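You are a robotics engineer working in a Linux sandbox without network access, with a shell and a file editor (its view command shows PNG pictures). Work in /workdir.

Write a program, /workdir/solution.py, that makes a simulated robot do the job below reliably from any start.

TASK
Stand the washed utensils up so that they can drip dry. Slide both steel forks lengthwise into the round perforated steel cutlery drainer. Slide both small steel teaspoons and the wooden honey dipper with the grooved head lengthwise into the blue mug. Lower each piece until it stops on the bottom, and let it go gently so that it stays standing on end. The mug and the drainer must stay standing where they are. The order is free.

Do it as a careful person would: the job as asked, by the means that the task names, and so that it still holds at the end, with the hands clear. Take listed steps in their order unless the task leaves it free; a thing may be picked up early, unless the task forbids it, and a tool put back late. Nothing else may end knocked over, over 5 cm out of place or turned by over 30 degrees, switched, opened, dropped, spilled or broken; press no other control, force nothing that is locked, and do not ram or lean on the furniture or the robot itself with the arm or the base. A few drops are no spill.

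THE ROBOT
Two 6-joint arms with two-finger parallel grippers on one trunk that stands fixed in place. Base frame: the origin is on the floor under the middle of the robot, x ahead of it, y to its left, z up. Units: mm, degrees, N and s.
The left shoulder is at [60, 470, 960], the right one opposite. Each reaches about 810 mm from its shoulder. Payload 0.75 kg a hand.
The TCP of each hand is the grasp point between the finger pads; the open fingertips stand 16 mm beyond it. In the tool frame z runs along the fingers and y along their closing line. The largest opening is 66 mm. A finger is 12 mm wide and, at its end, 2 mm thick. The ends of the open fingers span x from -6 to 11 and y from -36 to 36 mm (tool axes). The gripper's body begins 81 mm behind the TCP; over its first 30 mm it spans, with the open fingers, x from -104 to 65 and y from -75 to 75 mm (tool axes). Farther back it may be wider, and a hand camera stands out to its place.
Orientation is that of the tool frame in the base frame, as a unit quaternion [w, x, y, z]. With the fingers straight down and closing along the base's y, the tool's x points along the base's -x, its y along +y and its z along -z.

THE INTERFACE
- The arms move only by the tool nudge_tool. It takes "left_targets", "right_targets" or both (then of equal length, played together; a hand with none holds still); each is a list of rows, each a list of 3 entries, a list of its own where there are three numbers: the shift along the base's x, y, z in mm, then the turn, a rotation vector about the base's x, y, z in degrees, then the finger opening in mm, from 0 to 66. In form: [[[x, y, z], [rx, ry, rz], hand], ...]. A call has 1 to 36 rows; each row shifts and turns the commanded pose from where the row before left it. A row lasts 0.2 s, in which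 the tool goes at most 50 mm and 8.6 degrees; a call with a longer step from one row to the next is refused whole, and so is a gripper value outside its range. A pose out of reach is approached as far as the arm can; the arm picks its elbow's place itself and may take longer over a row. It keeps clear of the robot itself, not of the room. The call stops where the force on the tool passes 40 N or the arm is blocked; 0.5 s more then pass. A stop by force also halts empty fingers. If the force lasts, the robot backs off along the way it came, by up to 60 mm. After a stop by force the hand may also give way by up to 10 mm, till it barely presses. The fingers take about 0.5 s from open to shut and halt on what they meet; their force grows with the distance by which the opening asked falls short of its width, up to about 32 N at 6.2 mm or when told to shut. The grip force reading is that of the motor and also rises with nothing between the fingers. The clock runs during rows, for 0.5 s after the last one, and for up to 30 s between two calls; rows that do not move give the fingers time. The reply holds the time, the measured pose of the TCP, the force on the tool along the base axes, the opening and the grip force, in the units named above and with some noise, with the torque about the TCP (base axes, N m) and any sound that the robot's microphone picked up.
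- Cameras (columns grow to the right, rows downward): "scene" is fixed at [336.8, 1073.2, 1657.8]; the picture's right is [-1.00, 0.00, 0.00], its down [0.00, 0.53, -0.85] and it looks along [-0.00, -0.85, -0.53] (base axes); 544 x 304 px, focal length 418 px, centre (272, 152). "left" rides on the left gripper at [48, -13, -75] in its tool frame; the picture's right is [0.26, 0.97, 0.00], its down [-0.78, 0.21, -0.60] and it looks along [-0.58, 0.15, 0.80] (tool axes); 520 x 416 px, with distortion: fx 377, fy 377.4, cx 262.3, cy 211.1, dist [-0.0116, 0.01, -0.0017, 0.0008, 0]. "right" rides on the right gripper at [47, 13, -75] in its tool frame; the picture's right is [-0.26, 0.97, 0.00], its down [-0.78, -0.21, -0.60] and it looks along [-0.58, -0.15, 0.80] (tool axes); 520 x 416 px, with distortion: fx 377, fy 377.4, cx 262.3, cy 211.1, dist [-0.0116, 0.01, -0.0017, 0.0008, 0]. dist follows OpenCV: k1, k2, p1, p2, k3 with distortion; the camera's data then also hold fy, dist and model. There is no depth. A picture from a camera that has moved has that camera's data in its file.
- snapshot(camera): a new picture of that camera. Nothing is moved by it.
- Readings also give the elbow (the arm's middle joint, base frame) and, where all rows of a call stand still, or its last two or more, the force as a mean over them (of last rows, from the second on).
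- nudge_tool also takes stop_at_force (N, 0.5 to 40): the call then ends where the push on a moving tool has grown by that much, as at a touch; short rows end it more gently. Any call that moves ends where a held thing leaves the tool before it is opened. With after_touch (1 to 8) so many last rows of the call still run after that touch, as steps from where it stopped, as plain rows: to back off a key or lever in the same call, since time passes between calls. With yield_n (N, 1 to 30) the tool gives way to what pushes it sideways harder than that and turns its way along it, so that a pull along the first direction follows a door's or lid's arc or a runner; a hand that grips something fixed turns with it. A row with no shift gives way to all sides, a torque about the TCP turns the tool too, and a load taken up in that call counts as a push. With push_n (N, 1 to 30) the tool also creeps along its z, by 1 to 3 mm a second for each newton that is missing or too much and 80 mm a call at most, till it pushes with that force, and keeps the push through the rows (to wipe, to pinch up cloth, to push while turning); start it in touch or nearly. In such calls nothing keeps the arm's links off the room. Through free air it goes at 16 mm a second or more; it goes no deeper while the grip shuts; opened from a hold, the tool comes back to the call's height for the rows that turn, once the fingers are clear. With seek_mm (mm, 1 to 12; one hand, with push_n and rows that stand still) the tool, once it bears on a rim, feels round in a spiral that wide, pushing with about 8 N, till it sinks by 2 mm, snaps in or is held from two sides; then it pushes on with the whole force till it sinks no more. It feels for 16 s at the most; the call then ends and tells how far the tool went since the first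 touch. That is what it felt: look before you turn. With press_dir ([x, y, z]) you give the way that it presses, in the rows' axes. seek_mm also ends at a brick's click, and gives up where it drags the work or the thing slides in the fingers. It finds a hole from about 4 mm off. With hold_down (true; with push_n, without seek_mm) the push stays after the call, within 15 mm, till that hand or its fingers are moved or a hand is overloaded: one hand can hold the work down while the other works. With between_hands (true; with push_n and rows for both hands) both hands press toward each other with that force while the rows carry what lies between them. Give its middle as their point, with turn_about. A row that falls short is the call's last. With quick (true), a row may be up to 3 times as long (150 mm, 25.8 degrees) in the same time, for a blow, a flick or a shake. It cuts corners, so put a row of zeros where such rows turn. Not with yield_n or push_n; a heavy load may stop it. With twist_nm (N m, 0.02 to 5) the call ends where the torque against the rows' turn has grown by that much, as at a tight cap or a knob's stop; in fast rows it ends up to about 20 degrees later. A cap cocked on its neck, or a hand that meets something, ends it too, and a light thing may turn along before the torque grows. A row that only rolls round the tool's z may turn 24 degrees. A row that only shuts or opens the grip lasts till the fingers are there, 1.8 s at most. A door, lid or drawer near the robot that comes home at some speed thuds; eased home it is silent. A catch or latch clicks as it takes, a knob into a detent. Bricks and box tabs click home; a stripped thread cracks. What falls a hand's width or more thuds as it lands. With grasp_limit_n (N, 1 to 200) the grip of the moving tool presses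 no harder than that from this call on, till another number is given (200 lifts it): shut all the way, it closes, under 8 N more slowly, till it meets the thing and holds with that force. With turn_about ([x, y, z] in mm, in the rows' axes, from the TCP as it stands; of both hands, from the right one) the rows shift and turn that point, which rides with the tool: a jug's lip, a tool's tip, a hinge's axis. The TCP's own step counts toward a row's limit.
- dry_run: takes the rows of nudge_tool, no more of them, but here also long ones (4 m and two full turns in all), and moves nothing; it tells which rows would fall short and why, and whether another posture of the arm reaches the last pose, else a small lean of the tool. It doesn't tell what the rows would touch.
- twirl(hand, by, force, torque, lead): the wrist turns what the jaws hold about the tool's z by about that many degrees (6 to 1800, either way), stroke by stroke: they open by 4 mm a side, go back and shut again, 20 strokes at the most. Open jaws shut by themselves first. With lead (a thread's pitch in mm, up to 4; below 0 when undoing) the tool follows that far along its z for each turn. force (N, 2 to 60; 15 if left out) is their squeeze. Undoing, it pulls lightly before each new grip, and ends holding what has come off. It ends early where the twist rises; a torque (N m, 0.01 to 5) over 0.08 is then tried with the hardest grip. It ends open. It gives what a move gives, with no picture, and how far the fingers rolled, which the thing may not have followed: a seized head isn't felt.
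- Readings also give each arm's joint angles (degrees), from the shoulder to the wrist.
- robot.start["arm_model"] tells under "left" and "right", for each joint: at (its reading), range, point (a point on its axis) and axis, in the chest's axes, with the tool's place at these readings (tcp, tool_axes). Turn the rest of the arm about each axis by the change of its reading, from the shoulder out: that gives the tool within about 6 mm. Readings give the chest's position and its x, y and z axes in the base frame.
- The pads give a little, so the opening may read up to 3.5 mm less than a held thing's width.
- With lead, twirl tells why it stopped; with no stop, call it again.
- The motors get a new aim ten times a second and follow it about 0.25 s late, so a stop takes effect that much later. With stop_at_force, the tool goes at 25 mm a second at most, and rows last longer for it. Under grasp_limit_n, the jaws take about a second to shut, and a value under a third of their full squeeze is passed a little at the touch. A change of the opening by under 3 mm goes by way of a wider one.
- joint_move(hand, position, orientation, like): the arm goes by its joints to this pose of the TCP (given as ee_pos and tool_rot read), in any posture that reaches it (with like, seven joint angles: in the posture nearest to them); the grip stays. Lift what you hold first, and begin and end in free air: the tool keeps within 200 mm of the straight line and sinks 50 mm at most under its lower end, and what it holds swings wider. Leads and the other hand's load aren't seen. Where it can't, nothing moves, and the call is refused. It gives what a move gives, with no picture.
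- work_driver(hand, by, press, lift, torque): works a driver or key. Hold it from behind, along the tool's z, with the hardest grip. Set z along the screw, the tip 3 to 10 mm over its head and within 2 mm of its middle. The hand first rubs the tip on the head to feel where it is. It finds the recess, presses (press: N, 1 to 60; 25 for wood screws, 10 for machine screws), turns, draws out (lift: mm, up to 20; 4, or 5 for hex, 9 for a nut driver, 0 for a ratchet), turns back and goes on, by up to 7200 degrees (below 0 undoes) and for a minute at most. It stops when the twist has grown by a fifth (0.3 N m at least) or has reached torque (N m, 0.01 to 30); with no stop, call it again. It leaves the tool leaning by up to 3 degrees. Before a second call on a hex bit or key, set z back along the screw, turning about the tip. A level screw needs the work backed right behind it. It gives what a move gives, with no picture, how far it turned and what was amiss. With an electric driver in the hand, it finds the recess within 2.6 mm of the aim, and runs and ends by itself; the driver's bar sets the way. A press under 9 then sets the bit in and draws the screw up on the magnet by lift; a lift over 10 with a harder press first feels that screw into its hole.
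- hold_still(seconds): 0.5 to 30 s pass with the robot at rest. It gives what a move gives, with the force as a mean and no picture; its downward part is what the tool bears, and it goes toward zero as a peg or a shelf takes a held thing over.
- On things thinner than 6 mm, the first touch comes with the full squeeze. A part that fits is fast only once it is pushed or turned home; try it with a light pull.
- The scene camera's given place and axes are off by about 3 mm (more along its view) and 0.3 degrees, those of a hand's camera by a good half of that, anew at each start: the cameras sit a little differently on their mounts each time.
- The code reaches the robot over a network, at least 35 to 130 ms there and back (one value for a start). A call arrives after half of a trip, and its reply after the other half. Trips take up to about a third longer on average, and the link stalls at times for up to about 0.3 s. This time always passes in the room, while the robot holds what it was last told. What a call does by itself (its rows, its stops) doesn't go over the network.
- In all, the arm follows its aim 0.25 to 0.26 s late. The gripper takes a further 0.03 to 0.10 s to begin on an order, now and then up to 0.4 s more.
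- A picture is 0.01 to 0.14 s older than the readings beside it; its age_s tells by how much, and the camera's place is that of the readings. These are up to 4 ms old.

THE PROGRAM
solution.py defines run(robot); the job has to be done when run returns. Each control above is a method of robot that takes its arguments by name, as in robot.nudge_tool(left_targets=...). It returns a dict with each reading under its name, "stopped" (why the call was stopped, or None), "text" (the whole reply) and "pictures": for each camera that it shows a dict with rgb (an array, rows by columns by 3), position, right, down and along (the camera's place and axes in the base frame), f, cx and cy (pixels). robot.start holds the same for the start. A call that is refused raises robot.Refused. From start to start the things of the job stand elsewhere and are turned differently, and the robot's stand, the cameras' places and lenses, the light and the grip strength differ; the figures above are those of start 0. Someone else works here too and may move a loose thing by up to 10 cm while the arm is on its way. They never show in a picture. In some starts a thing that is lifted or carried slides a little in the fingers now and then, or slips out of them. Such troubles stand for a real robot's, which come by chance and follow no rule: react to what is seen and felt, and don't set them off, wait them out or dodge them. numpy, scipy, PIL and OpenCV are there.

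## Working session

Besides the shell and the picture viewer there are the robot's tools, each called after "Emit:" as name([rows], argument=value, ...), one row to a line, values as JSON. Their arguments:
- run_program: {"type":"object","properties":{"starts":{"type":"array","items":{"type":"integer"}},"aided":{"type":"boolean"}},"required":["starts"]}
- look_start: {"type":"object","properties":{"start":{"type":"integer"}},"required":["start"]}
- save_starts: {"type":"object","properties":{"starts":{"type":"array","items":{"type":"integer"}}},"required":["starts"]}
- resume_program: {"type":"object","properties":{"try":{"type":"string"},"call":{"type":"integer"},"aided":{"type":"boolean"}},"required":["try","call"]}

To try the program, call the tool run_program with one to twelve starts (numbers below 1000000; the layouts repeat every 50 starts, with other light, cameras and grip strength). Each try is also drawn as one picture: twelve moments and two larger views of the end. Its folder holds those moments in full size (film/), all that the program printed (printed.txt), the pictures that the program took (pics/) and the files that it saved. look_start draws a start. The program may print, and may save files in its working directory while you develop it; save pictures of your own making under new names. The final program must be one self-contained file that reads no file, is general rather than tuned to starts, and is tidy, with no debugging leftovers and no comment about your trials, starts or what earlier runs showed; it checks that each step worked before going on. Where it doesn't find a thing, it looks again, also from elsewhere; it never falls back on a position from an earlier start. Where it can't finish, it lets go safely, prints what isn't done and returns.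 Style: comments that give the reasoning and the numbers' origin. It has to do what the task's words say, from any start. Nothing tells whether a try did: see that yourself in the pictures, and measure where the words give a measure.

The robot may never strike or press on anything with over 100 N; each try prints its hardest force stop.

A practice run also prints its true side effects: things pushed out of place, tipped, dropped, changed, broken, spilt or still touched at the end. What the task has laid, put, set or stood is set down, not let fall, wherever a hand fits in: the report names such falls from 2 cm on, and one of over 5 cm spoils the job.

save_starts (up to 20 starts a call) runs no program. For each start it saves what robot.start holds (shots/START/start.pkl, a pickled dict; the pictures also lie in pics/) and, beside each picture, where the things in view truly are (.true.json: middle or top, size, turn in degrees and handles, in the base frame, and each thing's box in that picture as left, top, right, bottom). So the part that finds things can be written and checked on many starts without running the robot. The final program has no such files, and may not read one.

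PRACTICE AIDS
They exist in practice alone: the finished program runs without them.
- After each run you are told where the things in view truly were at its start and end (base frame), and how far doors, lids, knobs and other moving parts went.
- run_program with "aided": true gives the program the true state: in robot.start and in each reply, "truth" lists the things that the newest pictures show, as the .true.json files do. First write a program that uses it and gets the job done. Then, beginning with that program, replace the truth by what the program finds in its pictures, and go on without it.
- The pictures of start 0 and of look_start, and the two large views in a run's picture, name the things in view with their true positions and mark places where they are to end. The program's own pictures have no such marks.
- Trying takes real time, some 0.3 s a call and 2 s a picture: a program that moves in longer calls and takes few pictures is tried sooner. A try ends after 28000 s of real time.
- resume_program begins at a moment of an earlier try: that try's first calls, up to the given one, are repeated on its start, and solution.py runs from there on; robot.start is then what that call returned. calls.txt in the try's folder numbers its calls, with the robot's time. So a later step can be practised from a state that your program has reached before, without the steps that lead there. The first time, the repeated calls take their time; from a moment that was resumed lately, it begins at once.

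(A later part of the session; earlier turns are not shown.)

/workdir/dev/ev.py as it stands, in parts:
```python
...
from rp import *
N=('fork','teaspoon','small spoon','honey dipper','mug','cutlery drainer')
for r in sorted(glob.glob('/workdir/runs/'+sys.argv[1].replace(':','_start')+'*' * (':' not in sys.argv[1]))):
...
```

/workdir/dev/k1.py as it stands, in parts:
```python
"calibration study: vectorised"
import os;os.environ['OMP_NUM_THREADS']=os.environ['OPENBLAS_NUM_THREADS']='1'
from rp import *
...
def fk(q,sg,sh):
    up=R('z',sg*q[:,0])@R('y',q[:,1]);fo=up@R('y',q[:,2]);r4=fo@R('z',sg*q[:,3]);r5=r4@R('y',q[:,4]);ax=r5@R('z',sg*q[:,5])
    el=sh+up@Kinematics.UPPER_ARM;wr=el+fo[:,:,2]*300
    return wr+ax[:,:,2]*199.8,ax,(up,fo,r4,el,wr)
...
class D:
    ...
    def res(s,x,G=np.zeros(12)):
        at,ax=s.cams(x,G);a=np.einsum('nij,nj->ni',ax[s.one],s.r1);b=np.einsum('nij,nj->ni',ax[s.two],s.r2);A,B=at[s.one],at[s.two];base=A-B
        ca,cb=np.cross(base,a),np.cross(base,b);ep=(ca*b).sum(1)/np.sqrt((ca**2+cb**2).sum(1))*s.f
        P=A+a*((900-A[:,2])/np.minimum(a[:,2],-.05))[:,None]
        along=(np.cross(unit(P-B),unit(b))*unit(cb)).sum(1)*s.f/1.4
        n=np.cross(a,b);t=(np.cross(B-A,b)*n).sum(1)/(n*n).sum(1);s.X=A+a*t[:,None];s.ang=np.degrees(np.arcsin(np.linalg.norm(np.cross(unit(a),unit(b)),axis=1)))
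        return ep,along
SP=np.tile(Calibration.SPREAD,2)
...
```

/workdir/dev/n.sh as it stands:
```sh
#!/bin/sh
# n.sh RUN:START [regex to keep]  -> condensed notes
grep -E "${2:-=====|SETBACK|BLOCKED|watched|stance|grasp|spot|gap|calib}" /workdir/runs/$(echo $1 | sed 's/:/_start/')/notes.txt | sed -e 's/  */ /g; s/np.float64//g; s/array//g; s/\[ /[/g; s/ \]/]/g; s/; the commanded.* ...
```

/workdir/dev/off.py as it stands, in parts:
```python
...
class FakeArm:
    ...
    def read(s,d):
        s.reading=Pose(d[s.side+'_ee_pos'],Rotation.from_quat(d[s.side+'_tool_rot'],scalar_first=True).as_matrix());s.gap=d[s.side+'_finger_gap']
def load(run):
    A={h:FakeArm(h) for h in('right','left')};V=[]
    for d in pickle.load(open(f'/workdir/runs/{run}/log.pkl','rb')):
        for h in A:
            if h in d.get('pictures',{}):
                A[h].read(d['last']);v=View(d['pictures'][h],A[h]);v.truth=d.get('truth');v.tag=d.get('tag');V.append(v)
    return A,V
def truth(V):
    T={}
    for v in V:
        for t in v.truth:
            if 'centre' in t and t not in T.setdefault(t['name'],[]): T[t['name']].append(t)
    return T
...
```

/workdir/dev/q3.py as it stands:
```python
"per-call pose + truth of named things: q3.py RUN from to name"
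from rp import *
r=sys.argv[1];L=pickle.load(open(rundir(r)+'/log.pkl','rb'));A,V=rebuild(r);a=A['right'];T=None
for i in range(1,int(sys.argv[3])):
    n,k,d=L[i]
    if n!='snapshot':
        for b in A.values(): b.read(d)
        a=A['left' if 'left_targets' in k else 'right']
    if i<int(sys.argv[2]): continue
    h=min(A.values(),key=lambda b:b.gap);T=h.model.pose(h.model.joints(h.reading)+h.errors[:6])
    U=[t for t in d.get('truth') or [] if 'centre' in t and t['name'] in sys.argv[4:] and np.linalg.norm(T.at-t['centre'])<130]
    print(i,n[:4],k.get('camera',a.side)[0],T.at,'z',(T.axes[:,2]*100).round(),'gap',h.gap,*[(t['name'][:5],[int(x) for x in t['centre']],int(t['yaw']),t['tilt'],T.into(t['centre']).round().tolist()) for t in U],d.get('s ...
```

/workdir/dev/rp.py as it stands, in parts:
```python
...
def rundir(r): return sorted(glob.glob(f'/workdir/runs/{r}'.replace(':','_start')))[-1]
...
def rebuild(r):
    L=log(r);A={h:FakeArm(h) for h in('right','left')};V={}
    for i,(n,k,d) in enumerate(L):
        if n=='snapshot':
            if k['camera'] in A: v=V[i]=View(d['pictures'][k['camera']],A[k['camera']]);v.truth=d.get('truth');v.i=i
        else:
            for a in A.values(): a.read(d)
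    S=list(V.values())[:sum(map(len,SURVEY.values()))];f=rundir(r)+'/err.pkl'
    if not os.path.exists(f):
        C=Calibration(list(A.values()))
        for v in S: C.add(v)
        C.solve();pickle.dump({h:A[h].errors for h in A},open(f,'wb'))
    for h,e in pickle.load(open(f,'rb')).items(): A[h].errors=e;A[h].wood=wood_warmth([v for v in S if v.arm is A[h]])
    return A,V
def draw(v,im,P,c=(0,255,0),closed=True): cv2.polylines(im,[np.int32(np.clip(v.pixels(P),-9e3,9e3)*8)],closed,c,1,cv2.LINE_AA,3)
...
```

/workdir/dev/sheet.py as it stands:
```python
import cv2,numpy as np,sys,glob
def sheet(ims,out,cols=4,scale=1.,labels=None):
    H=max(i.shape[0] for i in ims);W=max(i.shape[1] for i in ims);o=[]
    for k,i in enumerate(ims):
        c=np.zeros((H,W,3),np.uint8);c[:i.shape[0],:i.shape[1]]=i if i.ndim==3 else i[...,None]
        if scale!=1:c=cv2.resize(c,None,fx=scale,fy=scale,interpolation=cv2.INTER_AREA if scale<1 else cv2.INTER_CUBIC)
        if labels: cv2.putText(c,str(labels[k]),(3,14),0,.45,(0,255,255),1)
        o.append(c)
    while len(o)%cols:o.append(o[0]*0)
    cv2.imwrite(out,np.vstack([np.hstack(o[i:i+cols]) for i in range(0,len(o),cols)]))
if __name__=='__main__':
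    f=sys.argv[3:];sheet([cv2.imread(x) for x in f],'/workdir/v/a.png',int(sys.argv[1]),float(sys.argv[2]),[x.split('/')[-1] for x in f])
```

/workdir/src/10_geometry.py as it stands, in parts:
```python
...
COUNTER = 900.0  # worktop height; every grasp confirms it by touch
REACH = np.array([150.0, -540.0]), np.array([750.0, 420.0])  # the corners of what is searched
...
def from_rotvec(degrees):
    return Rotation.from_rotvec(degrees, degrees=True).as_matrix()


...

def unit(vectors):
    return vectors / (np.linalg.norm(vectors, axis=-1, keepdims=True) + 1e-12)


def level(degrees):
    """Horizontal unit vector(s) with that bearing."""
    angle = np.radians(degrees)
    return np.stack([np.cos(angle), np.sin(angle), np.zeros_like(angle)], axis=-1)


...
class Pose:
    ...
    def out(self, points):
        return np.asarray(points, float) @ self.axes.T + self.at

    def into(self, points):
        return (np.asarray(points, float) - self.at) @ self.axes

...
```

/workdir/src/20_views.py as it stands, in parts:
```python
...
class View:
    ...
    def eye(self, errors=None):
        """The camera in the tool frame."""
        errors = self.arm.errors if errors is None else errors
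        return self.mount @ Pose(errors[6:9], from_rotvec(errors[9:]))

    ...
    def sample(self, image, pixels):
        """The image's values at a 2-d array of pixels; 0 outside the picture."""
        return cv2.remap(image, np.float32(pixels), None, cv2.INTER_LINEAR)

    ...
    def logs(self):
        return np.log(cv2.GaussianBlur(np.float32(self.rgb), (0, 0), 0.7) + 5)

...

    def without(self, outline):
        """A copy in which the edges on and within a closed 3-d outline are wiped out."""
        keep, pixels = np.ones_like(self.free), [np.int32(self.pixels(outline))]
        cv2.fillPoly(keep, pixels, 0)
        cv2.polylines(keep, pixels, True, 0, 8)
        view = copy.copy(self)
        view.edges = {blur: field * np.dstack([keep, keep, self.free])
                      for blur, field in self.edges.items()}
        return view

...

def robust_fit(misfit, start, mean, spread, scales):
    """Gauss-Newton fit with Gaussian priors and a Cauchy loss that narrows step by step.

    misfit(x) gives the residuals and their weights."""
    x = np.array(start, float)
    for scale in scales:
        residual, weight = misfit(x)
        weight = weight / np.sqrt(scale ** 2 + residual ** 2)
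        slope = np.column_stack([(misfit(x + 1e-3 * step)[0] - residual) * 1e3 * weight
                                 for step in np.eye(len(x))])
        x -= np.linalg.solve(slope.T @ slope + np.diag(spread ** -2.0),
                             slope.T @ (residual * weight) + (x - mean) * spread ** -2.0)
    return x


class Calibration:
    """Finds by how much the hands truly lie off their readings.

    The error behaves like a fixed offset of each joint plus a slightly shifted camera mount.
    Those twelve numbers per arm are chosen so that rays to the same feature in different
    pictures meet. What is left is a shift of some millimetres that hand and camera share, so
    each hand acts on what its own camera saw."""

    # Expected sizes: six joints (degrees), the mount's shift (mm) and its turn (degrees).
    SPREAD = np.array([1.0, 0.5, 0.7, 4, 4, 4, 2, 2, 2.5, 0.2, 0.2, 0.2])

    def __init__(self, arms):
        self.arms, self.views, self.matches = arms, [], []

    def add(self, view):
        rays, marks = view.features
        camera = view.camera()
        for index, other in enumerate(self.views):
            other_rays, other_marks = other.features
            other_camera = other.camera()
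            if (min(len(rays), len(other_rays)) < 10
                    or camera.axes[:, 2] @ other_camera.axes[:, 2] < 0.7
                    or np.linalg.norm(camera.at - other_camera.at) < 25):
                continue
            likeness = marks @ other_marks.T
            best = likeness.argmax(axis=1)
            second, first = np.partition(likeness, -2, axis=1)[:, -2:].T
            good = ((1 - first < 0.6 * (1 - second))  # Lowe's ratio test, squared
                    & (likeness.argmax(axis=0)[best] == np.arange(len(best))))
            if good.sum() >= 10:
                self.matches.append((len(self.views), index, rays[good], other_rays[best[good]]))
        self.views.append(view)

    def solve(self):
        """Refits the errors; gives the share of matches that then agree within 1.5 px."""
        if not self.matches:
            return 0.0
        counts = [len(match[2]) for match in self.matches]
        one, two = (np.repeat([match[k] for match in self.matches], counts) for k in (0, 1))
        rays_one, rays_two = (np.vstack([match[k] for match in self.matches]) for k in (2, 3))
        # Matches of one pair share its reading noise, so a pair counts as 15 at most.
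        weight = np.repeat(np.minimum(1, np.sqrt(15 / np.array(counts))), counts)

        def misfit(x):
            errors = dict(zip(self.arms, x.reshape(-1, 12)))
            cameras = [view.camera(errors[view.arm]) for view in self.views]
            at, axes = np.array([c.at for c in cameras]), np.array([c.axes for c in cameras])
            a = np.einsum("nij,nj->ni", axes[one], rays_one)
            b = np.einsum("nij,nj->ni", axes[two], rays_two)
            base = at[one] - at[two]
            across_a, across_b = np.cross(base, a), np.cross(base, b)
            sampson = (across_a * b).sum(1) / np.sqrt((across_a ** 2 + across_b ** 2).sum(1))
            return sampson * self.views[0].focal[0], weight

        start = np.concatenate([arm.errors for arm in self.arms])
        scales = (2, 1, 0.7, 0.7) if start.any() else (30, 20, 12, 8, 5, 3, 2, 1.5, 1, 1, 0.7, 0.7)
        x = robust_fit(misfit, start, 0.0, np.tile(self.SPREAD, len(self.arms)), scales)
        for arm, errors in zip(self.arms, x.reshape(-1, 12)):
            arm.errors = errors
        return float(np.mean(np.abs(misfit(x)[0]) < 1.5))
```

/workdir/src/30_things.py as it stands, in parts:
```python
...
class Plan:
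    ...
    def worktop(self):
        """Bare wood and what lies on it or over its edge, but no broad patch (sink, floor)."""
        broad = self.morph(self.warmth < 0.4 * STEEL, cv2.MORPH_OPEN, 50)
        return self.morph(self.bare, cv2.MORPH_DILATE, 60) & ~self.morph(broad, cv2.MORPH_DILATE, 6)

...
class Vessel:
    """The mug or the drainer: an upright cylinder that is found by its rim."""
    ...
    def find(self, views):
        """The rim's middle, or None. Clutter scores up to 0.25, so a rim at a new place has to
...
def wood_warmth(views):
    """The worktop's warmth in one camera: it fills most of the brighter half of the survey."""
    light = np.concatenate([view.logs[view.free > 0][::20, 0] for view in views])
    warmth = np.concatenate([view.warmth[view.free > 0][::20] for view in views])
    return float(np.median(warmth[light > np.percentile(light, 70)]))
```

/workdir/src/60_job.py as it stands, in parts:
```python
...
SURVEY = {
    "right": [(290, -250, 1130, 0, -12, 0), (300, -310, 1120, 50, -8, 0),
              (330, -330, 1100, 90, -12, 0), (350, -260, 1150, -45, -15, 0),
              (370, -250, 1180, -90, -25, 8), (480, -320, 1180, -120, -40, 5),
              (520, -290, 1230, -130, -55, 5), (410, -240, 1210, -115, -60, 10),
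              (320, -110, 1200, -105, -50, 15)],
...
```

View /workdir/v/a.png

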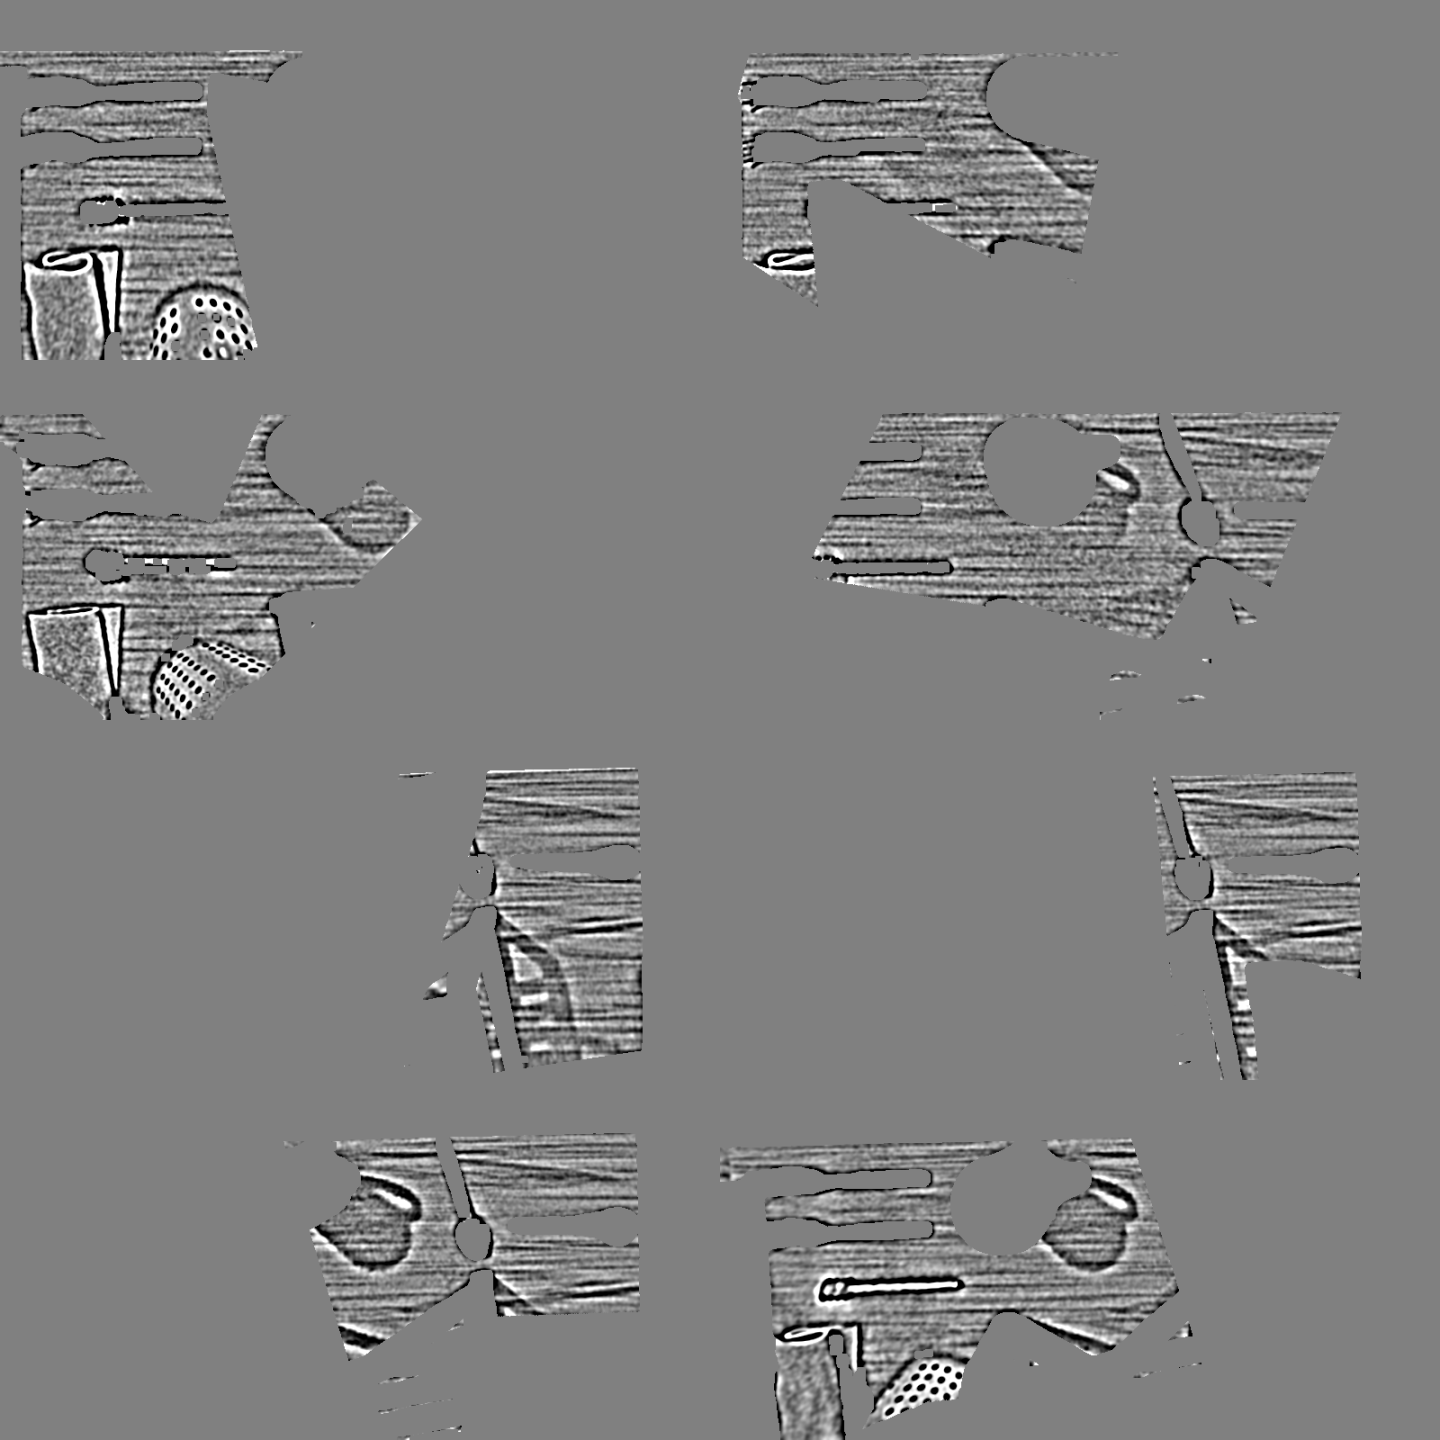

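```bash
cd /workdir && python3 - <<'EOF'
import re
s=open('src/20_views.py').read()
i=s.index('class Calibration:')
s=s[:i]+'''class Calibration:
    """Finds by how much the hands truly lie off their readings.

    The error behaves like a fixed offset of each joint plus a slightly shifted camera mount.
    Those twelve numbers per arm are first chosen so that rays to the same feature in different
    pictures meet. That leaves each arm up to 20 mm off as a whole. The wood's grain then takes
    this out: seen from anywhere, by either arm, it has to fall on the same place of the worktop."""

    # Expected sizes: six joints (degrees), the mount's shift (mm) and its turn (degrees).
    SPREAD = np.array([1.0, 0.5, 0.7, 4, 4, 4, 2, 2, 2.5, 0.2, 0.2, 0.2])
    PATCH = 50  # mm; spans some ten streaks of grain

    def __init__(self, arms, views):
        self.arms, self.views = arms, views
        self.pairs = list(itertools.combinations(range(len(views)), 2))

    def feature_matches(self):
        """Yields two views' numbers, a ray in each, and a weight."""
        for one, two in self.pairs:
            (rays, marks), (other_rays, other_marks) = (self.views[k].features for k in (one, two))
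            camera, other = (self.views[k].camera() for k in (one, two))
            if (min(len(rays), len(other_rays)) < 10 or camera.axes[:, 2] @ other.axes[:, 2] < 0.7
                    or np.linalg.norm(camera.at - other.at) < 25):
                continue
            likeness = marks @ other_marks.T
            best = likeness.argmax(axis=1)
            second, first = np.partition(likeness, -2, axis=1)[:, -2:].T
            good = np.flatnonzero((1 - first < 0.6 * (1 - second))  # Lowe's ratio test, squared
                                  & (likeness.argmax(axis=0)[best] == np.arange(len(best))))
            # Matches of one pair share its reading noise, so a pair counts as 15 at most.
            for k in good if len(good) >= 10 else ():
                yield one, two, rays[k], other_rays[best[k]], min(1, (15 / len(good)) ** 0.5)

    def grain_matches(self, reach):
        """Likewise for patches of grain, sought so many mm around. The weight is a matrix, since
        a patch tells its place far better across the streaks than along them."""
        x, y = np.mgrid[REACH[0][0]:REACH[1][0], REACH[0][1]:REACH[1][1]]
        cells, size = np.dstack([x, y, np.full_like(x, COUNTER)]), self.PATCH
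        grains = [view.grain(cells) for view in self.views]
        corners = list(itertools.product(*(range(reach, n - size - reach, 30) for n in x.shape)))
        shown = [{(i, j) for i, j in corners if np.mean(grain[i:i + size, j:j + size] != 0) > 0.5}
                 for grain in grains]
        for one, two in self.pairs:
            for i, j in sorted(shown[one] & shown[two]):
                fits = cv2.matchTemplate(
                    grains[two][i - reach:i + size + reach, j - reach:j + size + reach],
                    grains[one][i:i + size, j:j + size], cv2.TM_CCORR_NORMED)
                if fits.max() < 0.4:
                    continue
                # The middle and the spread of the peak's top give the shift and how sure it is.
                top = np.maximum(fits - 0.8 * fits.max(), 0)
                shifts, shares = np.argwhere(top) - reach, top[top > 0]
                spread = np.cov(shifts.T, aweights=shares, ddof=0) + 0.2 * np.eye(2)
                middle = cells[i + size // 2, j + size // 2]
                places = middle, middle + np.append(np.average(shifts, 0, shares), 0)
                yield (one, two, *(self.views[k].camera().into(place)
                                   for k, place in zip((one, two), places)),
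                       0.5 * np.linalg.inv(np.linalg.cholesky(spread)))

    def fit(self, features, grain, scales):
        """Sets the arms' errors by those matches; gives how many grain matches then agree."""
        tables = [[np.array(column) for column in zip(*matches)] for matches in (features, grain)]

        def misfit(x):
            errors = dict(zip(self.arms, x.reshape(-1, 12)))
            cameras = [view.camera(errors[view.arm]) for view in self.views]
            at, axes = np.array([c.at for c in cameras]), np.array([c.axes for c in cameras])
            one, two, rays, other_rays, weight = tables[0]
            a, b = times(axes[one], rays), times(axes[two], other_rays)
            across_a, across_b = np.cross(at[one] - at[two], a), np.cross(at[one] - at[two], b)
            pixels = (self.views[0].focal[0] * (across_a * b).sum(1)  # Sampson's distance
                      / np.sqrt((across_a ** 2 + across_b ** 2).sum(1)))
            if not grain:
                return pixels, weight
            one, two, rays, other_rays, weights = tables[1]
            a, b = times(axes[one], rays), times(axes[two], other_rays)
            apart = (at[one] + a * (COUNTER - at[one, 2:]) / a[:, 2:]
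                     - at[two] - b * (COUNTER - at[two, 2:]) / b[:, 2:])
            return (np.append(pixels, times(weights, apart[:, :2])),
                    np.append(weight, np.ones(2 * len(grain))))

        x = robust_fit(misfit, np.concatenate([arm.errors for arm in self.arms]),
                       np.tile(self.SPREAD, len(self.arms)), scales)
        for arm, errors in zip(self.arms, x.reshape(-1, 12)):
            arm.errors = errors
        self.left = misfit(x)[0][len(features):].reshape(-1, 2); self.table = tables[1]
        return int((np.abs(misfit(x)[0][len(features):]).reshape(-1, 2).max(axis=1) < 1).sum())

    def solve(self):
        features, agreeing = list(self.feature_matches()), 0
        if features:
            self.fit(features, [], (30, 20, 12, 8, 5, 3, 2, 1.5, 1, 0.7))
            for reach, scales in ((24, (10, 6, 4, 2, 1, 0.7)), (12, (1, 0.7, 0.7))):
                agreeing = self.fit(features, list(self.grain_matches(reach)), scales)
        return agreeing

'''
s=s.replace('def robust_fit(misfit, start, mean, spread, scales):','def robust_fit(misfit, start, spread, scales):').replace('(x - mean) * spread','x * spread')
s=s.replace('''    def without(self, outline):''','''    def grain(self, cells):
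        """The wood's fine pattern at a grid of points 1 mm apart; 0 where no wood shows."""
        pixels = self.pixels(cells)
        tint = cv2.GaussianBlur(self.sample(self.warmth, pixels), (0, 0), 1.5) - self.arm.wood
        wood = cv2.erode(np.float32((self.sample(self.free, pixels) > 0.99) & (np.abs(tint) < 0.06)),
                         np.ones((7, 7), np.uint8))
        light = self.sample(self.logs.mean(axis=2), pixels)
        fine, coarse = (cv2.GaussianBlur(light * wood, (0, 0), blur)
                        / (cv2.GaussianBlur(wood, (0, 0), blur) + 1e-6) for blur in (1, 4))
        return np.tanh((fine - coarse) / 0.02) * wood  # streaks differ by 2 %; shadows count no more

    def without(self, outline):''')
open('src/20_views.py','w').write(s)
s=open('src/10_geometry.py').read()
s=s.replace('''def unit(vectors):''','''def times(matrices, vectors):
    return np.einsum("nij,nj->ni", matrices, vectors)


def unit(vectors):''')
open('src/10_geometry.py','w').write(s)
EOF
cat > dev/k4.py <<'EOF'
import os;os.environ['OMP_NUM_THREADS']=os.environ['OPENBLAS_NUM_THREADS']='1'
from rp import *
import off;off.note=lambda*a:0
cv2.setNumThreads(1)
def ev(A,V):
    T=truth(V);m=T['mug'][0];out=[]
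    for h,ve,t in(('right',Vessel('d',57,135,132,[]),np.r_[T['cutlery drainer'][0]['centre'][:2],1035]),*[(h,Vessel('m',38,95,90,[]),np.r_[m['centre'][:2],995]-18.5*level(m['yaw'])) for h in A]):
        ve.rim=t;x=ve.find([v for v in V if v.arm is A[h]]);out.append(None if x is None else x-t)
    return out
for r in sys.argv[1:]:
    A,V=rebuild(r);V=list(V.values())[:18];a=ev(A,V);t=time.time()
    for h in A: A[h].errors=np.zeros(12)
    C=Calibration(list(A.values()),V);n=C.solve();t=time.time()-t;ok=abs(C.left).max(1)<1;x=(C.table[0]<9)&(C.table[1]>=9)
    print(r,'t%.0f'%t,n,len(ok),'cross',(ok&x).sum(),x.sum(),'res',np.median(abs(C.left),0).round(2).tolist(),'\n  old',*a,'\n  new',*ev(A,V),'\n  ',*[A[h].errors for h in A],flush=True)
    pickle.dump({h:A[h].errors for h in A},open(rundir(r)+'/err2.pkl','wb'))
EOF
cd dev && (python3 k4.py 015:5 013:5 015:6 016:6 013:6 015:7 013:7 012:0 > /tmp/a 2>&1 & python3 k4.py 015:10 013:10 016:12 016:14 016:16 012:1 012:2 012:3 > /tmp/b 2>&1; wait; cat /tmp/a /tmp/b | sed 's/  */ /g')
```

```text
015:5 t9 3005 3332 cross 1028 1152 res [0.17, 0.2] 
 old [0. 2.9 7.5] [0.6 3.3 9. ] [5.1 6.7 1.2] 
 new [ 4.1 0.8 -0.1] [3.4 0.5 1.9] [3.1 2.7 0.9] 
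 [ 1.1 0.3 -0.4 -2.5 -0.7 -3.8 0.2 0.2 -1.1 0.2 0.1 0.1] [ 0.8 0.4 -0.4 -3.2 -0.2 0.2 -0.5 0.6 1.3 -0.1 -0. -0. ]
013:5 t10 3003 3316 cross 1013 1127 res [0.19, 0.2] 
 old [-1.3 3.1 12.3] [ 0.3 4. 12. ] [6.2 6.4 1.9] 
 new [ 4.4 0.3 -0.5] [ 3.6 -0.3 2.1] [3.6 2.1 1.2] 
 [ 1. 0.4 -0.4 -2.4 -0.6 -3.9 -0.1 0.7 -1.4 0.2 0.1 0.1] [ 0.8 0.6 -0.5 -3.1 -0.3 0.1 -0.6 0.8 0.5 -0.1 -0. 0. ]
015:6 t9 2983 3323 cross 1021 1126 res [0.18, 0.19] 
 old [ 7.5 2.6 -2.5] [ 6.5 1.5 -0.8] [3.2 5.1 5.4] 
 new [ 4. 2.1 -3.8] [4.9 1.5 0.1] [4. 4.8 3.1] 
 [ 0.5 0. 0.2 -0.6 -2.2 -1.4 0.9 2.1 0.5 -0. -0. -0.1] [-0.3 0.1 -0.1 -0. -0.1 4.6 0.6 0. -0.5 -0.1 0.1 0.1]
016:6 t9 3059 3381 cross 1042 1149 res [0.17, 0.19] 
 old [ 6.4 5.8 -4.5] [ 4.8 4. -3.6] [ 5.5 4.6 -2.1] 
 new [ 4. 2.3 -3.6] [4.6 1.7 0.3] [4. 4.9 3. ] 
 [ 0.5 0. 0.2 -0.6 -2.2 -1.4 1. 2.1 0.3 -0. -0.1 -0.1] [-0.4 0.1 -0. 0. -0. 4.6 0.6 -0.1 -1.1 -0.1 0.1 0.1]
013:6 t9 3074 3396 cross 1067 1164 res [0.17, 0.18] 
 old [4.8 3.2 2. ] [4. 1.5 2.7] [4. 4.3 4.8] 
 new [ 6.2 3.8 -5.1] [4.8 1.2 0.1] [4.1 4.2 3.1] 
 [ 0.5 0. 0.3 -0.5 -2.2 -1.4 0.8 1.9 0.3 -0.1 -0. -0. ] [-0.3 0.3 -0.2 -0.1 -0.1 4.6 0.7 -0.2 -1.1 -0.1 0.1 0.1]
015:7 t9 3239 3546 cross 1177 1284 res [0.19, 0.18] 
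 old [ 3.4 -1.9 2.4] [ 2.5 -2.9 2.1] [ 1.7 -0.2 6.3] 
 new [ 4.2 -1.6 -0.2] [ 2.6 -2.4 0.8] [ 1.4 -1.4 3.4] 
 [ 1.5 0.5 -0.6 -4.4 -0.5 -5.6 -1.2 2.1 0.4 0. 0.1 0. ] [-1.2 -0.1 -0.1 3.6 0.1 2. 0.7 1.5 2.9 -0. -0.2 -0.1]
013:7 t10 3277 3593 cross 1162 1281 res [0.16, 0.18] 
 old [ 1.8 -3.1 1.6] [ 0.8 -5.6 3.6] [ 2.3 -4. 0.6] 
 new [ 4.1 -1.8 -1.2] [ 2.5 -3.1 0.4] [ 1.3 -2.8 3. ] 
 [ 1.5 0.5 -0.5 -4.4 -0.5 -5.7 -1.2 2.1 0.4 0. 0. 0. ] [-1.2 -0. -0.2 3.7 -0. 1.8 0.8 0.7 3.6 -0.1 -0.1 -0.1]
012:0 t10 3463 3769 cross 1340 1465 res [0.15, 0.18] 
 old [3.3 4.3 1.2] [0.4 0.3 2.4] [ 1.4 0.6 -0.5] 
 new [ 3.1 5. -0.6] [-0.4 0.6 1.8] [-0.4 1.5 0.9] 
 [ 1.5 0.2 0. -2.7 -1.8 1. 0.3 -0.4 1.3 0.3 -0. 0. ] [-1.5 -0.2 -0.2 3. 1.7 0.4 1. 2.6 0.5 0.1 -0.3 -0.2]
015:10 t9 3300 3484 cross 1223 1298 res [0.16, 0.14] 
 old [-2.5 7.5 3.9] [-2.8 5.6 3.5] [1.1 3.7 2.5] 
 new [-1.1 5.8 -0.3] [-1.8 4.7 1.4] [-0.8 2.5 -0.5] 
 [-1.5 -0.1 -0.2 5.1 0.4 2.5 0.6 -0.1 -1.3 0. 0. -0.1] [-0. 0.1 -0.1 -0.6 1.4 1.9 -0.8 -0.9 -1.4 0.1 0.1 0.1]
013:10 t9 3262 3454 cross 1220 1298 res [0.18, 0.15] 
 old [-2.7 6. 2.9] [-2.6 4.3 3.5] [-1. 4.9 5.1] 
 new [-0.8 5.5 0.2] [-1.2 4.6 1.4] [-0.8 4.6 2.5] 
 [-1.5 -0. -0.1 5.1 0.3 2.4 0.8 -0.1 -1.9 -0. -0.1 -0. ] [-0. 0. -0. -0.6 1.3 1.9 -0.8 -1. -0.8 0.1 0.1 0.1]
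016:12 t10 3621 3907 cross 1415 1574 res [0.18, 0.2] 
 old [5.5 3. 4. ] [3.7 2.8 5.2] [ 16.1 4.7 -13.6] 
 new [ 7. -2.6 0.6] [ 6.4 -0. 0.8] [ 7.2 -1.4 -0.8] 
 [-0.3 0.2 -0.3 0. -1.1 1.2 -0.4 -1.1 -0.9 -0.1 0.2 0.1] [ 0.1 0.3 -0.3 0.5 -2.1 -6. 0.7 -1.6 1.3 -0.2 0.1 0.1]
016:14 t9 3314 3615 cross 1316 1404 res [0.16, 0.17] 
 old [0.3 0.8 3.9] [-0.3 -0.8 7.2] [1.2 4.3 0.6] 
 new [ 1.6 -1.1 1. ] [ 1.5 -1. 3.8] [1.8 2.2 0.9] 
 [ 0.6 0.2 -0.3 -1.7 0.1 -0.8 0.3 -0.2 -2.8 -0. 0. 0. ] [ 1. 0.5 -0.4 -3.4 0. 1.6 -1. -0.2 -1.1 -0.1 0. 0. ]
016:16 t9 3042 3293 cross 1162 1288 res [0.14, 0.2] 
 old [4.8 0.9 4.6] [4.8 0.5 4.8] [8.4 4.9 1.1] 
 new [ 4.2 -1.9 -0.5] [ 4.3 -2.5 0.7] [ 3.6 -0.5 2.9] 
 [-0.1 0.3 -0.1 -0.2 -0.7 2.4 -0.1 1.2 1.6 -0.1 0. 0. ] [-0.4 0.1 -0.4 1.4 -0.9 1.9 -2.9 -0.7 2.4 -0.2 0.1 0.1]
012:1 t9 3431 3703 cross 1342 1469 res [0.2, 0.2] 
 old [ 2.1 2.8 -0.6] [0. 0.9 3.6] [ 2.5 -3.1 -3.3] 
 new [ 1.7 0.1 -4. ] [-0.1 -1.4 1.4] [-0.8 -2.2 -0.4] 
 [ 0.9 0.3 0.2 -2.2 -0.7 -1.7 1.3 -1.6 -1.4 -0.2 -0. 0. ] [-1.6 -0.4 0.2 4.5 0.1 -3. -0.3 -0.5 0.2 -0. -0.3 -0.2]
012:2 t8 2470 2645 cross 834 907 res [0.17, 0.19] 
 old [-6.1 7.7 8.1] [-8.8 4.9 8.7] [-2.9 10.1 -4.8] 
 new [-3.5 4.8 -0.8] [-6.4 2. 1.6] [-7.6 4. 2.8] 
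 [ 0.9 0.3 -0.3 -1.4 1.2 0.7 0.4 -1. 2. -0.1 0. 0. ] [ 0.7 0.5 0.2 -3.7 2.5 0.8 -0.8 1.5 -2. -0.1 -0. -0. ]
012:3 t10 3196 3600 cross 1167 1307 res [0.19, 0.21] 
 old [-5.1 0.2 2.1] [-4.6 -0.2 2.9] [-5.6 -1. 3. ] 
 new [-3.7 -0.4 -0.5] [-3.9 -1.2 2.6] [-4.3 0.9 0.1] 
 [ 0.1 0. 0.1 -0.4 1.4 -2.8 1.6 0.8 2. 0.1 -0.2 -0.2] [ 0.1 -0.1 0.4 -0.2 0.8 1.9 0.3 0.8 3.5 0.1 0.1 0. ]
```

```bash
cd /workdir && cat > dev/k5.py <<'EOF'
"grain matches of all views against the survey views; cached"
from k1 import *
cv2.setNumThreads(1)
for r in sys.argv[1:]:
    A,V=rebuild(r);V=list(V.values())[:90]
    for h,e in pickle.load(open(rundir(r)+'/err2.pkl','rb')).items(): A[h].errors=e
    C=Calibration(list(A.values()),V);C.pairs=[p for p in C.pairs if p[0]<18];G=[np.array(c) for c in zip(*C.grain_matches(12))]
    pickle.dump(G,open(rundir(r)+'/grain.pkl','wb'));print(r,len(G[0]))
EOF
cat > dev/k6.py <<'EOF'
from k1 import *
import k1
np.set_printoptions(precision=2)
class E(D):
    def __init__(s,r):
        D.__init__(s,r,90);s.G=pickle.load(open(rundir(r)+'/grain.pkl','rb'));e=pickle.load(open(rundir(r)+'/err2.pkl','rb'));s.x0=np.r_[e['right'],e['left']]
        k=abs(s.res(np.r_[s.x0,np.zeros(NX)])[0])<4
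        for n in'one two r1 r2 w'.split(): setattr(s,n,getattr(s,n)[k])
    def cams(s,x,G=None):
        G=x[24:36];B=x[36:52].reshape(2,8)[s.left]
        at,ax=D.cams(s,x,G);p,t,(up,fo,r4,el,wr)=fk(s.q,s.sg,s.sh)
        at=at+up[:,:,2]*B[:,5:6]+fo[:,:,2]*B[:,6:7]+up[:,:,1]*B[:,7:8];Rb=from_rotvec(np.c_[B[:,3:5],0*B[:,0]])
        return times(Rb,at-s.sh)+s.sh+B[:,:3],Rb@ax
    def gr(s,x):
        at,axes=s.cams(x);one,two,ra,rb,W=s.G;a,b=times(axes[one],ra),times(axes[two],rb)
        s.ap=(at[one]+a*(900-at[one,2:])/a[:,2:]-at[two]-b*(900-at[two,2:])/b[:,2:])[:,:2];return times(W,s.ap)
    def all(s,x): return np.r_[s.res(x)[0],s.gr(x).ravel()],np.r_[s.w,np.ones(2*len(s.G[0]))*.5]
NX=28
for r in sys.argv[1:]:
    d=E(r);x=np.r_[d.x0,np.zeros(NX)];d.gr(x)
    pv=lambda:np.array([np.median(d.ap[d.G[1]==k],0) for k in range(18,len(d.q)) if (d.G[1]==k).sum()>20])
    st=lambda x:'cost %.3f  view rms %s'%(np.log1p((d.all(x)[0]/.5)**2).mean(),np.sqrt((pv()**2).mean(0)))
    print(r,'survey',st(x))
    g=np.array([1e-4,.3,.5,2,2,5,1e-4,1e-4,1e-4,.5,.5,.5]);b=np.tile([2,2,2,.3,.3,1,1,1],2)
    for nm,sp in(('base',np.r_[SP,g*1e-4,b*1e-4]),('grav',np.r_[SP,g,b*1e-4]),('geom',np.r_[SP,g,b])):
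        x=robust_fit(d.all,x,sp,(1,.7,.5,.5));print('  ',nm,st(x),*([x[25:30],x[33:36]] if nm!='base' else[]),*([x[36:44].round(1),x[44:].round(1)] if nm=='geom' else[]),flush=True)
EOF
cd dev && ( (python3 k5.py 015:5 015:6 015:7 015:10; python3 k6.py 015:5 015:6 015:7 015:10) > /tmp/a 2>&1 & (python3 k5.py 016:12 016:14 016:16; python3 k6.py 016:12 016:14 016:16) > /tmp/b 2>&1; wait; cat /tmp/a /tmp/b | sed 's/  */ /g')
```

```text
015:5 13214
015:6 12114
015:7 12599
015:10 11097
015:5 survey cost 0.698 view rms [0.64 1.76]
 base cost 0.617 view rms [0.33 1.64]
 grav cost 0.610 view rms [0.3 1.7] [-0.01 0.03 0. 0. -1.91] [ 0.01 -0.01 0.05]
 geom cost 0.584 view rms [0.25 1.57] [ 0. 0.01 -0.04 0.02 -1.07] [ 0.01 -0.01 0.02] [ 0.3 2.7 0.1 -0.1 0.1 -0.6 -0.5 -0.5] [-0.3 -2.7 1.3 0.3 0.2 -0.5 -1.3 -0.3]
015:6 survey cost 0.659 view rms [0.97 0.98]
 base cost 0.647 view rms [0.98 0.92]
 grav cost 0.639 view rms [0.95 0.74] [ 0.01 -0.06 -0.1 -0.05 -2. ] [0. 0.01 0.03]
 geom cost 0.623 view rms [0.91 0.71] [-0. 0.01 0.03 -0.02 -2.15] [-0. 0.01 0.06] [ 0.2 1.3 0.8 0.1 -0.2 -1.5 -0.9 -0.9] [-0.2 -1.3 1.4 0.2 0.1 -0.5 -0.8 0.1]
015:7 survey cost 0.689 view rms [0.53 1.71]
 base cost 0.626 view rms [0.46 1.51]
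 grav cost 0.619 view rms [0.41 1.51] [0.01 0.06 0.11 0.04 1.65] [-0. 0.01 -0.04]
 geom cost 0.603 view rms [0.33 1.38] [0.01 0.04 0.02 0.04 1.82] [ 0. 0. -0.05] [ 0.4 1.7 0.3 -0. 0.4 -1.9 -0.9 0.2] [-0.4 -1.7 1. -0.2 0.1 -1. -1. -0.6]
015:10 survey cost 0.727 view rms [1.02 1.44]
 base cost 0.597 view rms [0.59 1.18]
 grav cost 0.580 view rms [0.61 1.05] [ 0.02 -0.03 0.13 -0.02 4.63] [-0.02 0.01 -0.15]
 geom cost 0.517 view rms [0.46 0.96] [ 0.01 -0.03 0.04 -0.02 2.67] [-0.01 0.01 -0.07] [ 0.7 -0.3 -0. 0.3 0.2 -1.2 -0.5 -0.4] [-0.6 0.3 -0.2 0.1 0.3 -1. -1. -0.7]
016:12 27105
016:14 23363
016:16 15414
016:12 survey cost 0.644 view rms [0.77 1.21]
 base cost 0.578 view rms [0.36 0.93]
 grav cost 0.574 view rms [0.35 0.98] [-0.01 -0.02 0.05 0.21 -0.67] [ 0.01 -0.04 0.01]
 geom cost 0.549 view rms [0.34 0.82] [-0. 0.07 0.18 0.25 -0.27] [ 0. -0.04 0.02] [-0.1 2.8 0. 0. 0.3 -2.1 -1.3 -1.4] [ 0.1 -2.8 0. -0.3 -0.3 -2.5 -2.4 -0.4]
016:14 survey cost 0.594 view rms [0.52 1.14]
 base cost 0.574 view rms [0.4 1.08]
 grav cost 0.569 view rms [0.4 1.04] [-0.02 -0.02 -0.12 -0.13 -0.61] [0. 0.02 0.02]
 geom cost 0.520 view rms [0.33 1. ] [ 0. -0. 0.16 0.05 0.8 ] [ 0. 0.02 -0.01] [-0.6 3.8 0.4 -0.1 -0.1 -1.1 -0.6 -0.7] [ 0.6 -3.8 0.6 0.1 -0.2 -1.4 -1.4 -0.2]
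016:16 survey cost 0.746 view rms [1.31 1.14]
 base cost 0.601 view rms [0.36 1.27]
 grav cost 0.595 view rms [0.31 1.27] [ 0.01 -0.06 0.01 0.12 -3.58] [ 0.02 -0.02 0.11]
 geom cost 0.550 view rms [0.27 1.22] [ 0.01 0.04 0.06 0.03 -0.98] [ 0. -0.01 0.04] [-0.6 1.8 1.4 0. -0.1 -2. -1.5 -1. ] [ 0.6 -1.8 0.4 -0.1 0.6 -0.9 -0.3 -0.4]
```

```bash
cd /workdir && python3 - <<'EOF'
s=open('dev/rp.py').read()
a=s.index("    S=list(V.values())");b=s.index("    return A,V")
s=s[:a]+'''    S=list(V.values())[:sum(map(len,SURVEY.values()))];f=rundir(r)+'/err2.pkl'
    for h in A: A[h].wood=wood_warmth([v for v in S if v.arm is A[h]])
    if not os.path.exists(f):
        Calibration(list(A.values()),S).solve();pickle.dump({h:A[h].errors for h in A},open(f,'wb'))
    for h,e in pickle.load(open(f,'rb')).items(): A[h].errors=e
'''+s[b:]
open('dev/rp.py','w').write(s)
s=open('src/20_views.py').read()
s=s.replace("        self.left = misfit(x)[0][len(features):].reshape(-1, 2); self.table = tables[1]\n","")
open('src/20_views.py','w').write(s)
EOF
cd dev; ./n.sh 016:6 '=====|SETBACK|BLOCKED|watched|stance|grasp|gap' 170 | awk -F'[][]' '$2>120 && $2<310'; python3 q3.py 016:6 248 262 teaspoon 'small spoon' | cut -c1-220
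```

```text
[121] watched 4 [4.3 2. 4.5] [-6.4 5.6 -0.] 0.34 [0.4 -0. 6.7]
[121] stance 36 150 -8 15 [-15. 5.6 0.] 26.34 4.12 13.55 17.29
[147] ===== teaspoon left [278.8 159.8 908.1] 0.51
[155] grasp teaspoon 14 0 0 47.28 0.0
[170] gap 8.4 8.45
[171] stance -36 0 0 12 [13.5 -9.8 0.] 7.38 463.49 13.45 15.9
[182] watched 4 [-2. -2.7 -0.9] [-0.1 2. -0.] 0.35 [4.9 0. -4.4]
[182] stance -36 0 0 15 [9.7 -7.1 0.] 10.26 461.72 8.53 14.45
[189] BLOCKED
[190] stance -48 330 -8 19 [-3.1 -7. 0.] 7.56 490.11 9.45 13.0
[202] watched 4 [-2.8 2.8 -1.2] [0.9 -2.6 -0.] 0.26 [0.1 0. 0.]
[202] stance -48 330 -8 19 [-3.1 -7. 0.] 7.56 490.11 9.35 13.01
[228] ===== teaspoon left [357.5 187.1 900.6] 0.53
[228] grasp teaspoon 26 0 -4 14.62 1.58
[241] gap 8.4 8.67
[242] stance -12 90 16 19 [-9.6 -1.9 0.] 13.96 7.3 6.91 18.46
[254] watched 4 [-1.5 -2.7 -2.1] [-2.2 3.5 -0.] 0.34 [4.6 0. -0.3]
[254] stance none
[254] SETBACK there is no room for the left hand at the mug 8.4
[290] ===== teaspoon left [294.6 -55.6 904.2] 0.49
[297] grasp teaspoon 14 0 -8 23.54 0.66
248 nudg l [ 313.4 -106.2 1170.7] z [ 99. -14.   0.] gap 8.4 ('small', [321, -123, 1131], 81, 162, [-43.0, 2.0, 10.0]) 
249 snap r [ 313.4 -106.2 1170.7] z [ 99. -14.   0.] gap 8.4 ('small', [321, -123, 1131], 81, 162, [-43.0, 2.0, 10.0]) 
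250 nudg r [ 312.7 -106.  1171.6] z [ 99. -14.   0.] gap 8.4 ('small', [321, -123, 1132], 81, 162, [-43.0, 2.0, 10.0]) 
251 snap r [ 312.7 -106.  1171.6] z [ 99. -14.   0.] gap 8.4 ('small', [321, -123, 1132], 81, 162, [-43.0, 2.0, 10.0]) 
252 nudg l [ 332.1 -103.9 1169.9] z [ 99. -14.   1.] gap 8.4 ('small', [340, -122, 1131], 81, 160, [-42.0, 3.0, 10.0]) 
253 snap r [ 332.1 -103.9 1169.9] z [ 99. -14.   1.] gap 8.4 ('small', [340, -122, 1131], 81, 160, [-42.0, 3.0, 10.0]) 
254 nudg r [ 332.2 -104.2 1168.7] z [ 99. -14.   1.] gap 8.4 ('small', [341, -122, 1129], 81, 161, [-43.0, 2.0, 11.0]) 
255 nudg l [ 332.  -101.8 1193.3] z [ 99. -15.   1.] gap 8.4 ('small', [340, -120, 1154], 81, 160, [-43.0, 3.0, 10.0]) 
256 nudg l [ 266.1  -98.2 1208.6] z [ 73. -42. -55.] gap 8.4 ('small', [279, -135, 1232], -138, 42, [-44.0, -4.0, 12.0]) 
257 nudg l [ 262.6  -96.8 1207. ] z [ 70. -43. -58.] gap 8.4 ('small', [279, -131, 1231], -136, 40, [-43.0, -4.0, 12.0]) 
258 nudg l [ 265.2  -72.7 1225.6] z [ 69. -41. -59.] gap 8.4 ('small', [282, -106, 1248], -135, 40, [-42.0, -4.0, 12.0]) stopped in row 13 (left hand): the arm was blocked; the commanded pose is now the measured one
259 nudg l [ 265.   -72.3 1227.2] z [ 69. -41. -59.] gap 8.4 ('small', [282, -106, 1250], -135, 40, [-42.0, -5.0, 12.0]) 
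260 nudg l [ 267.9  -71.6 1242. ] z [ 23. -69. -69.] gap 8.4 ('small', [302, -62, 1222], -45, 103, [-38.0, 1.0, 15.0]) 
261 nudg l [ 270.1  -69.8 1241.6] z [ 22. -69. -69.] gap 8.4 ('small', [304, -60, 1221], -44, 103, [-38.0, 1.0, 15.0]) 
```

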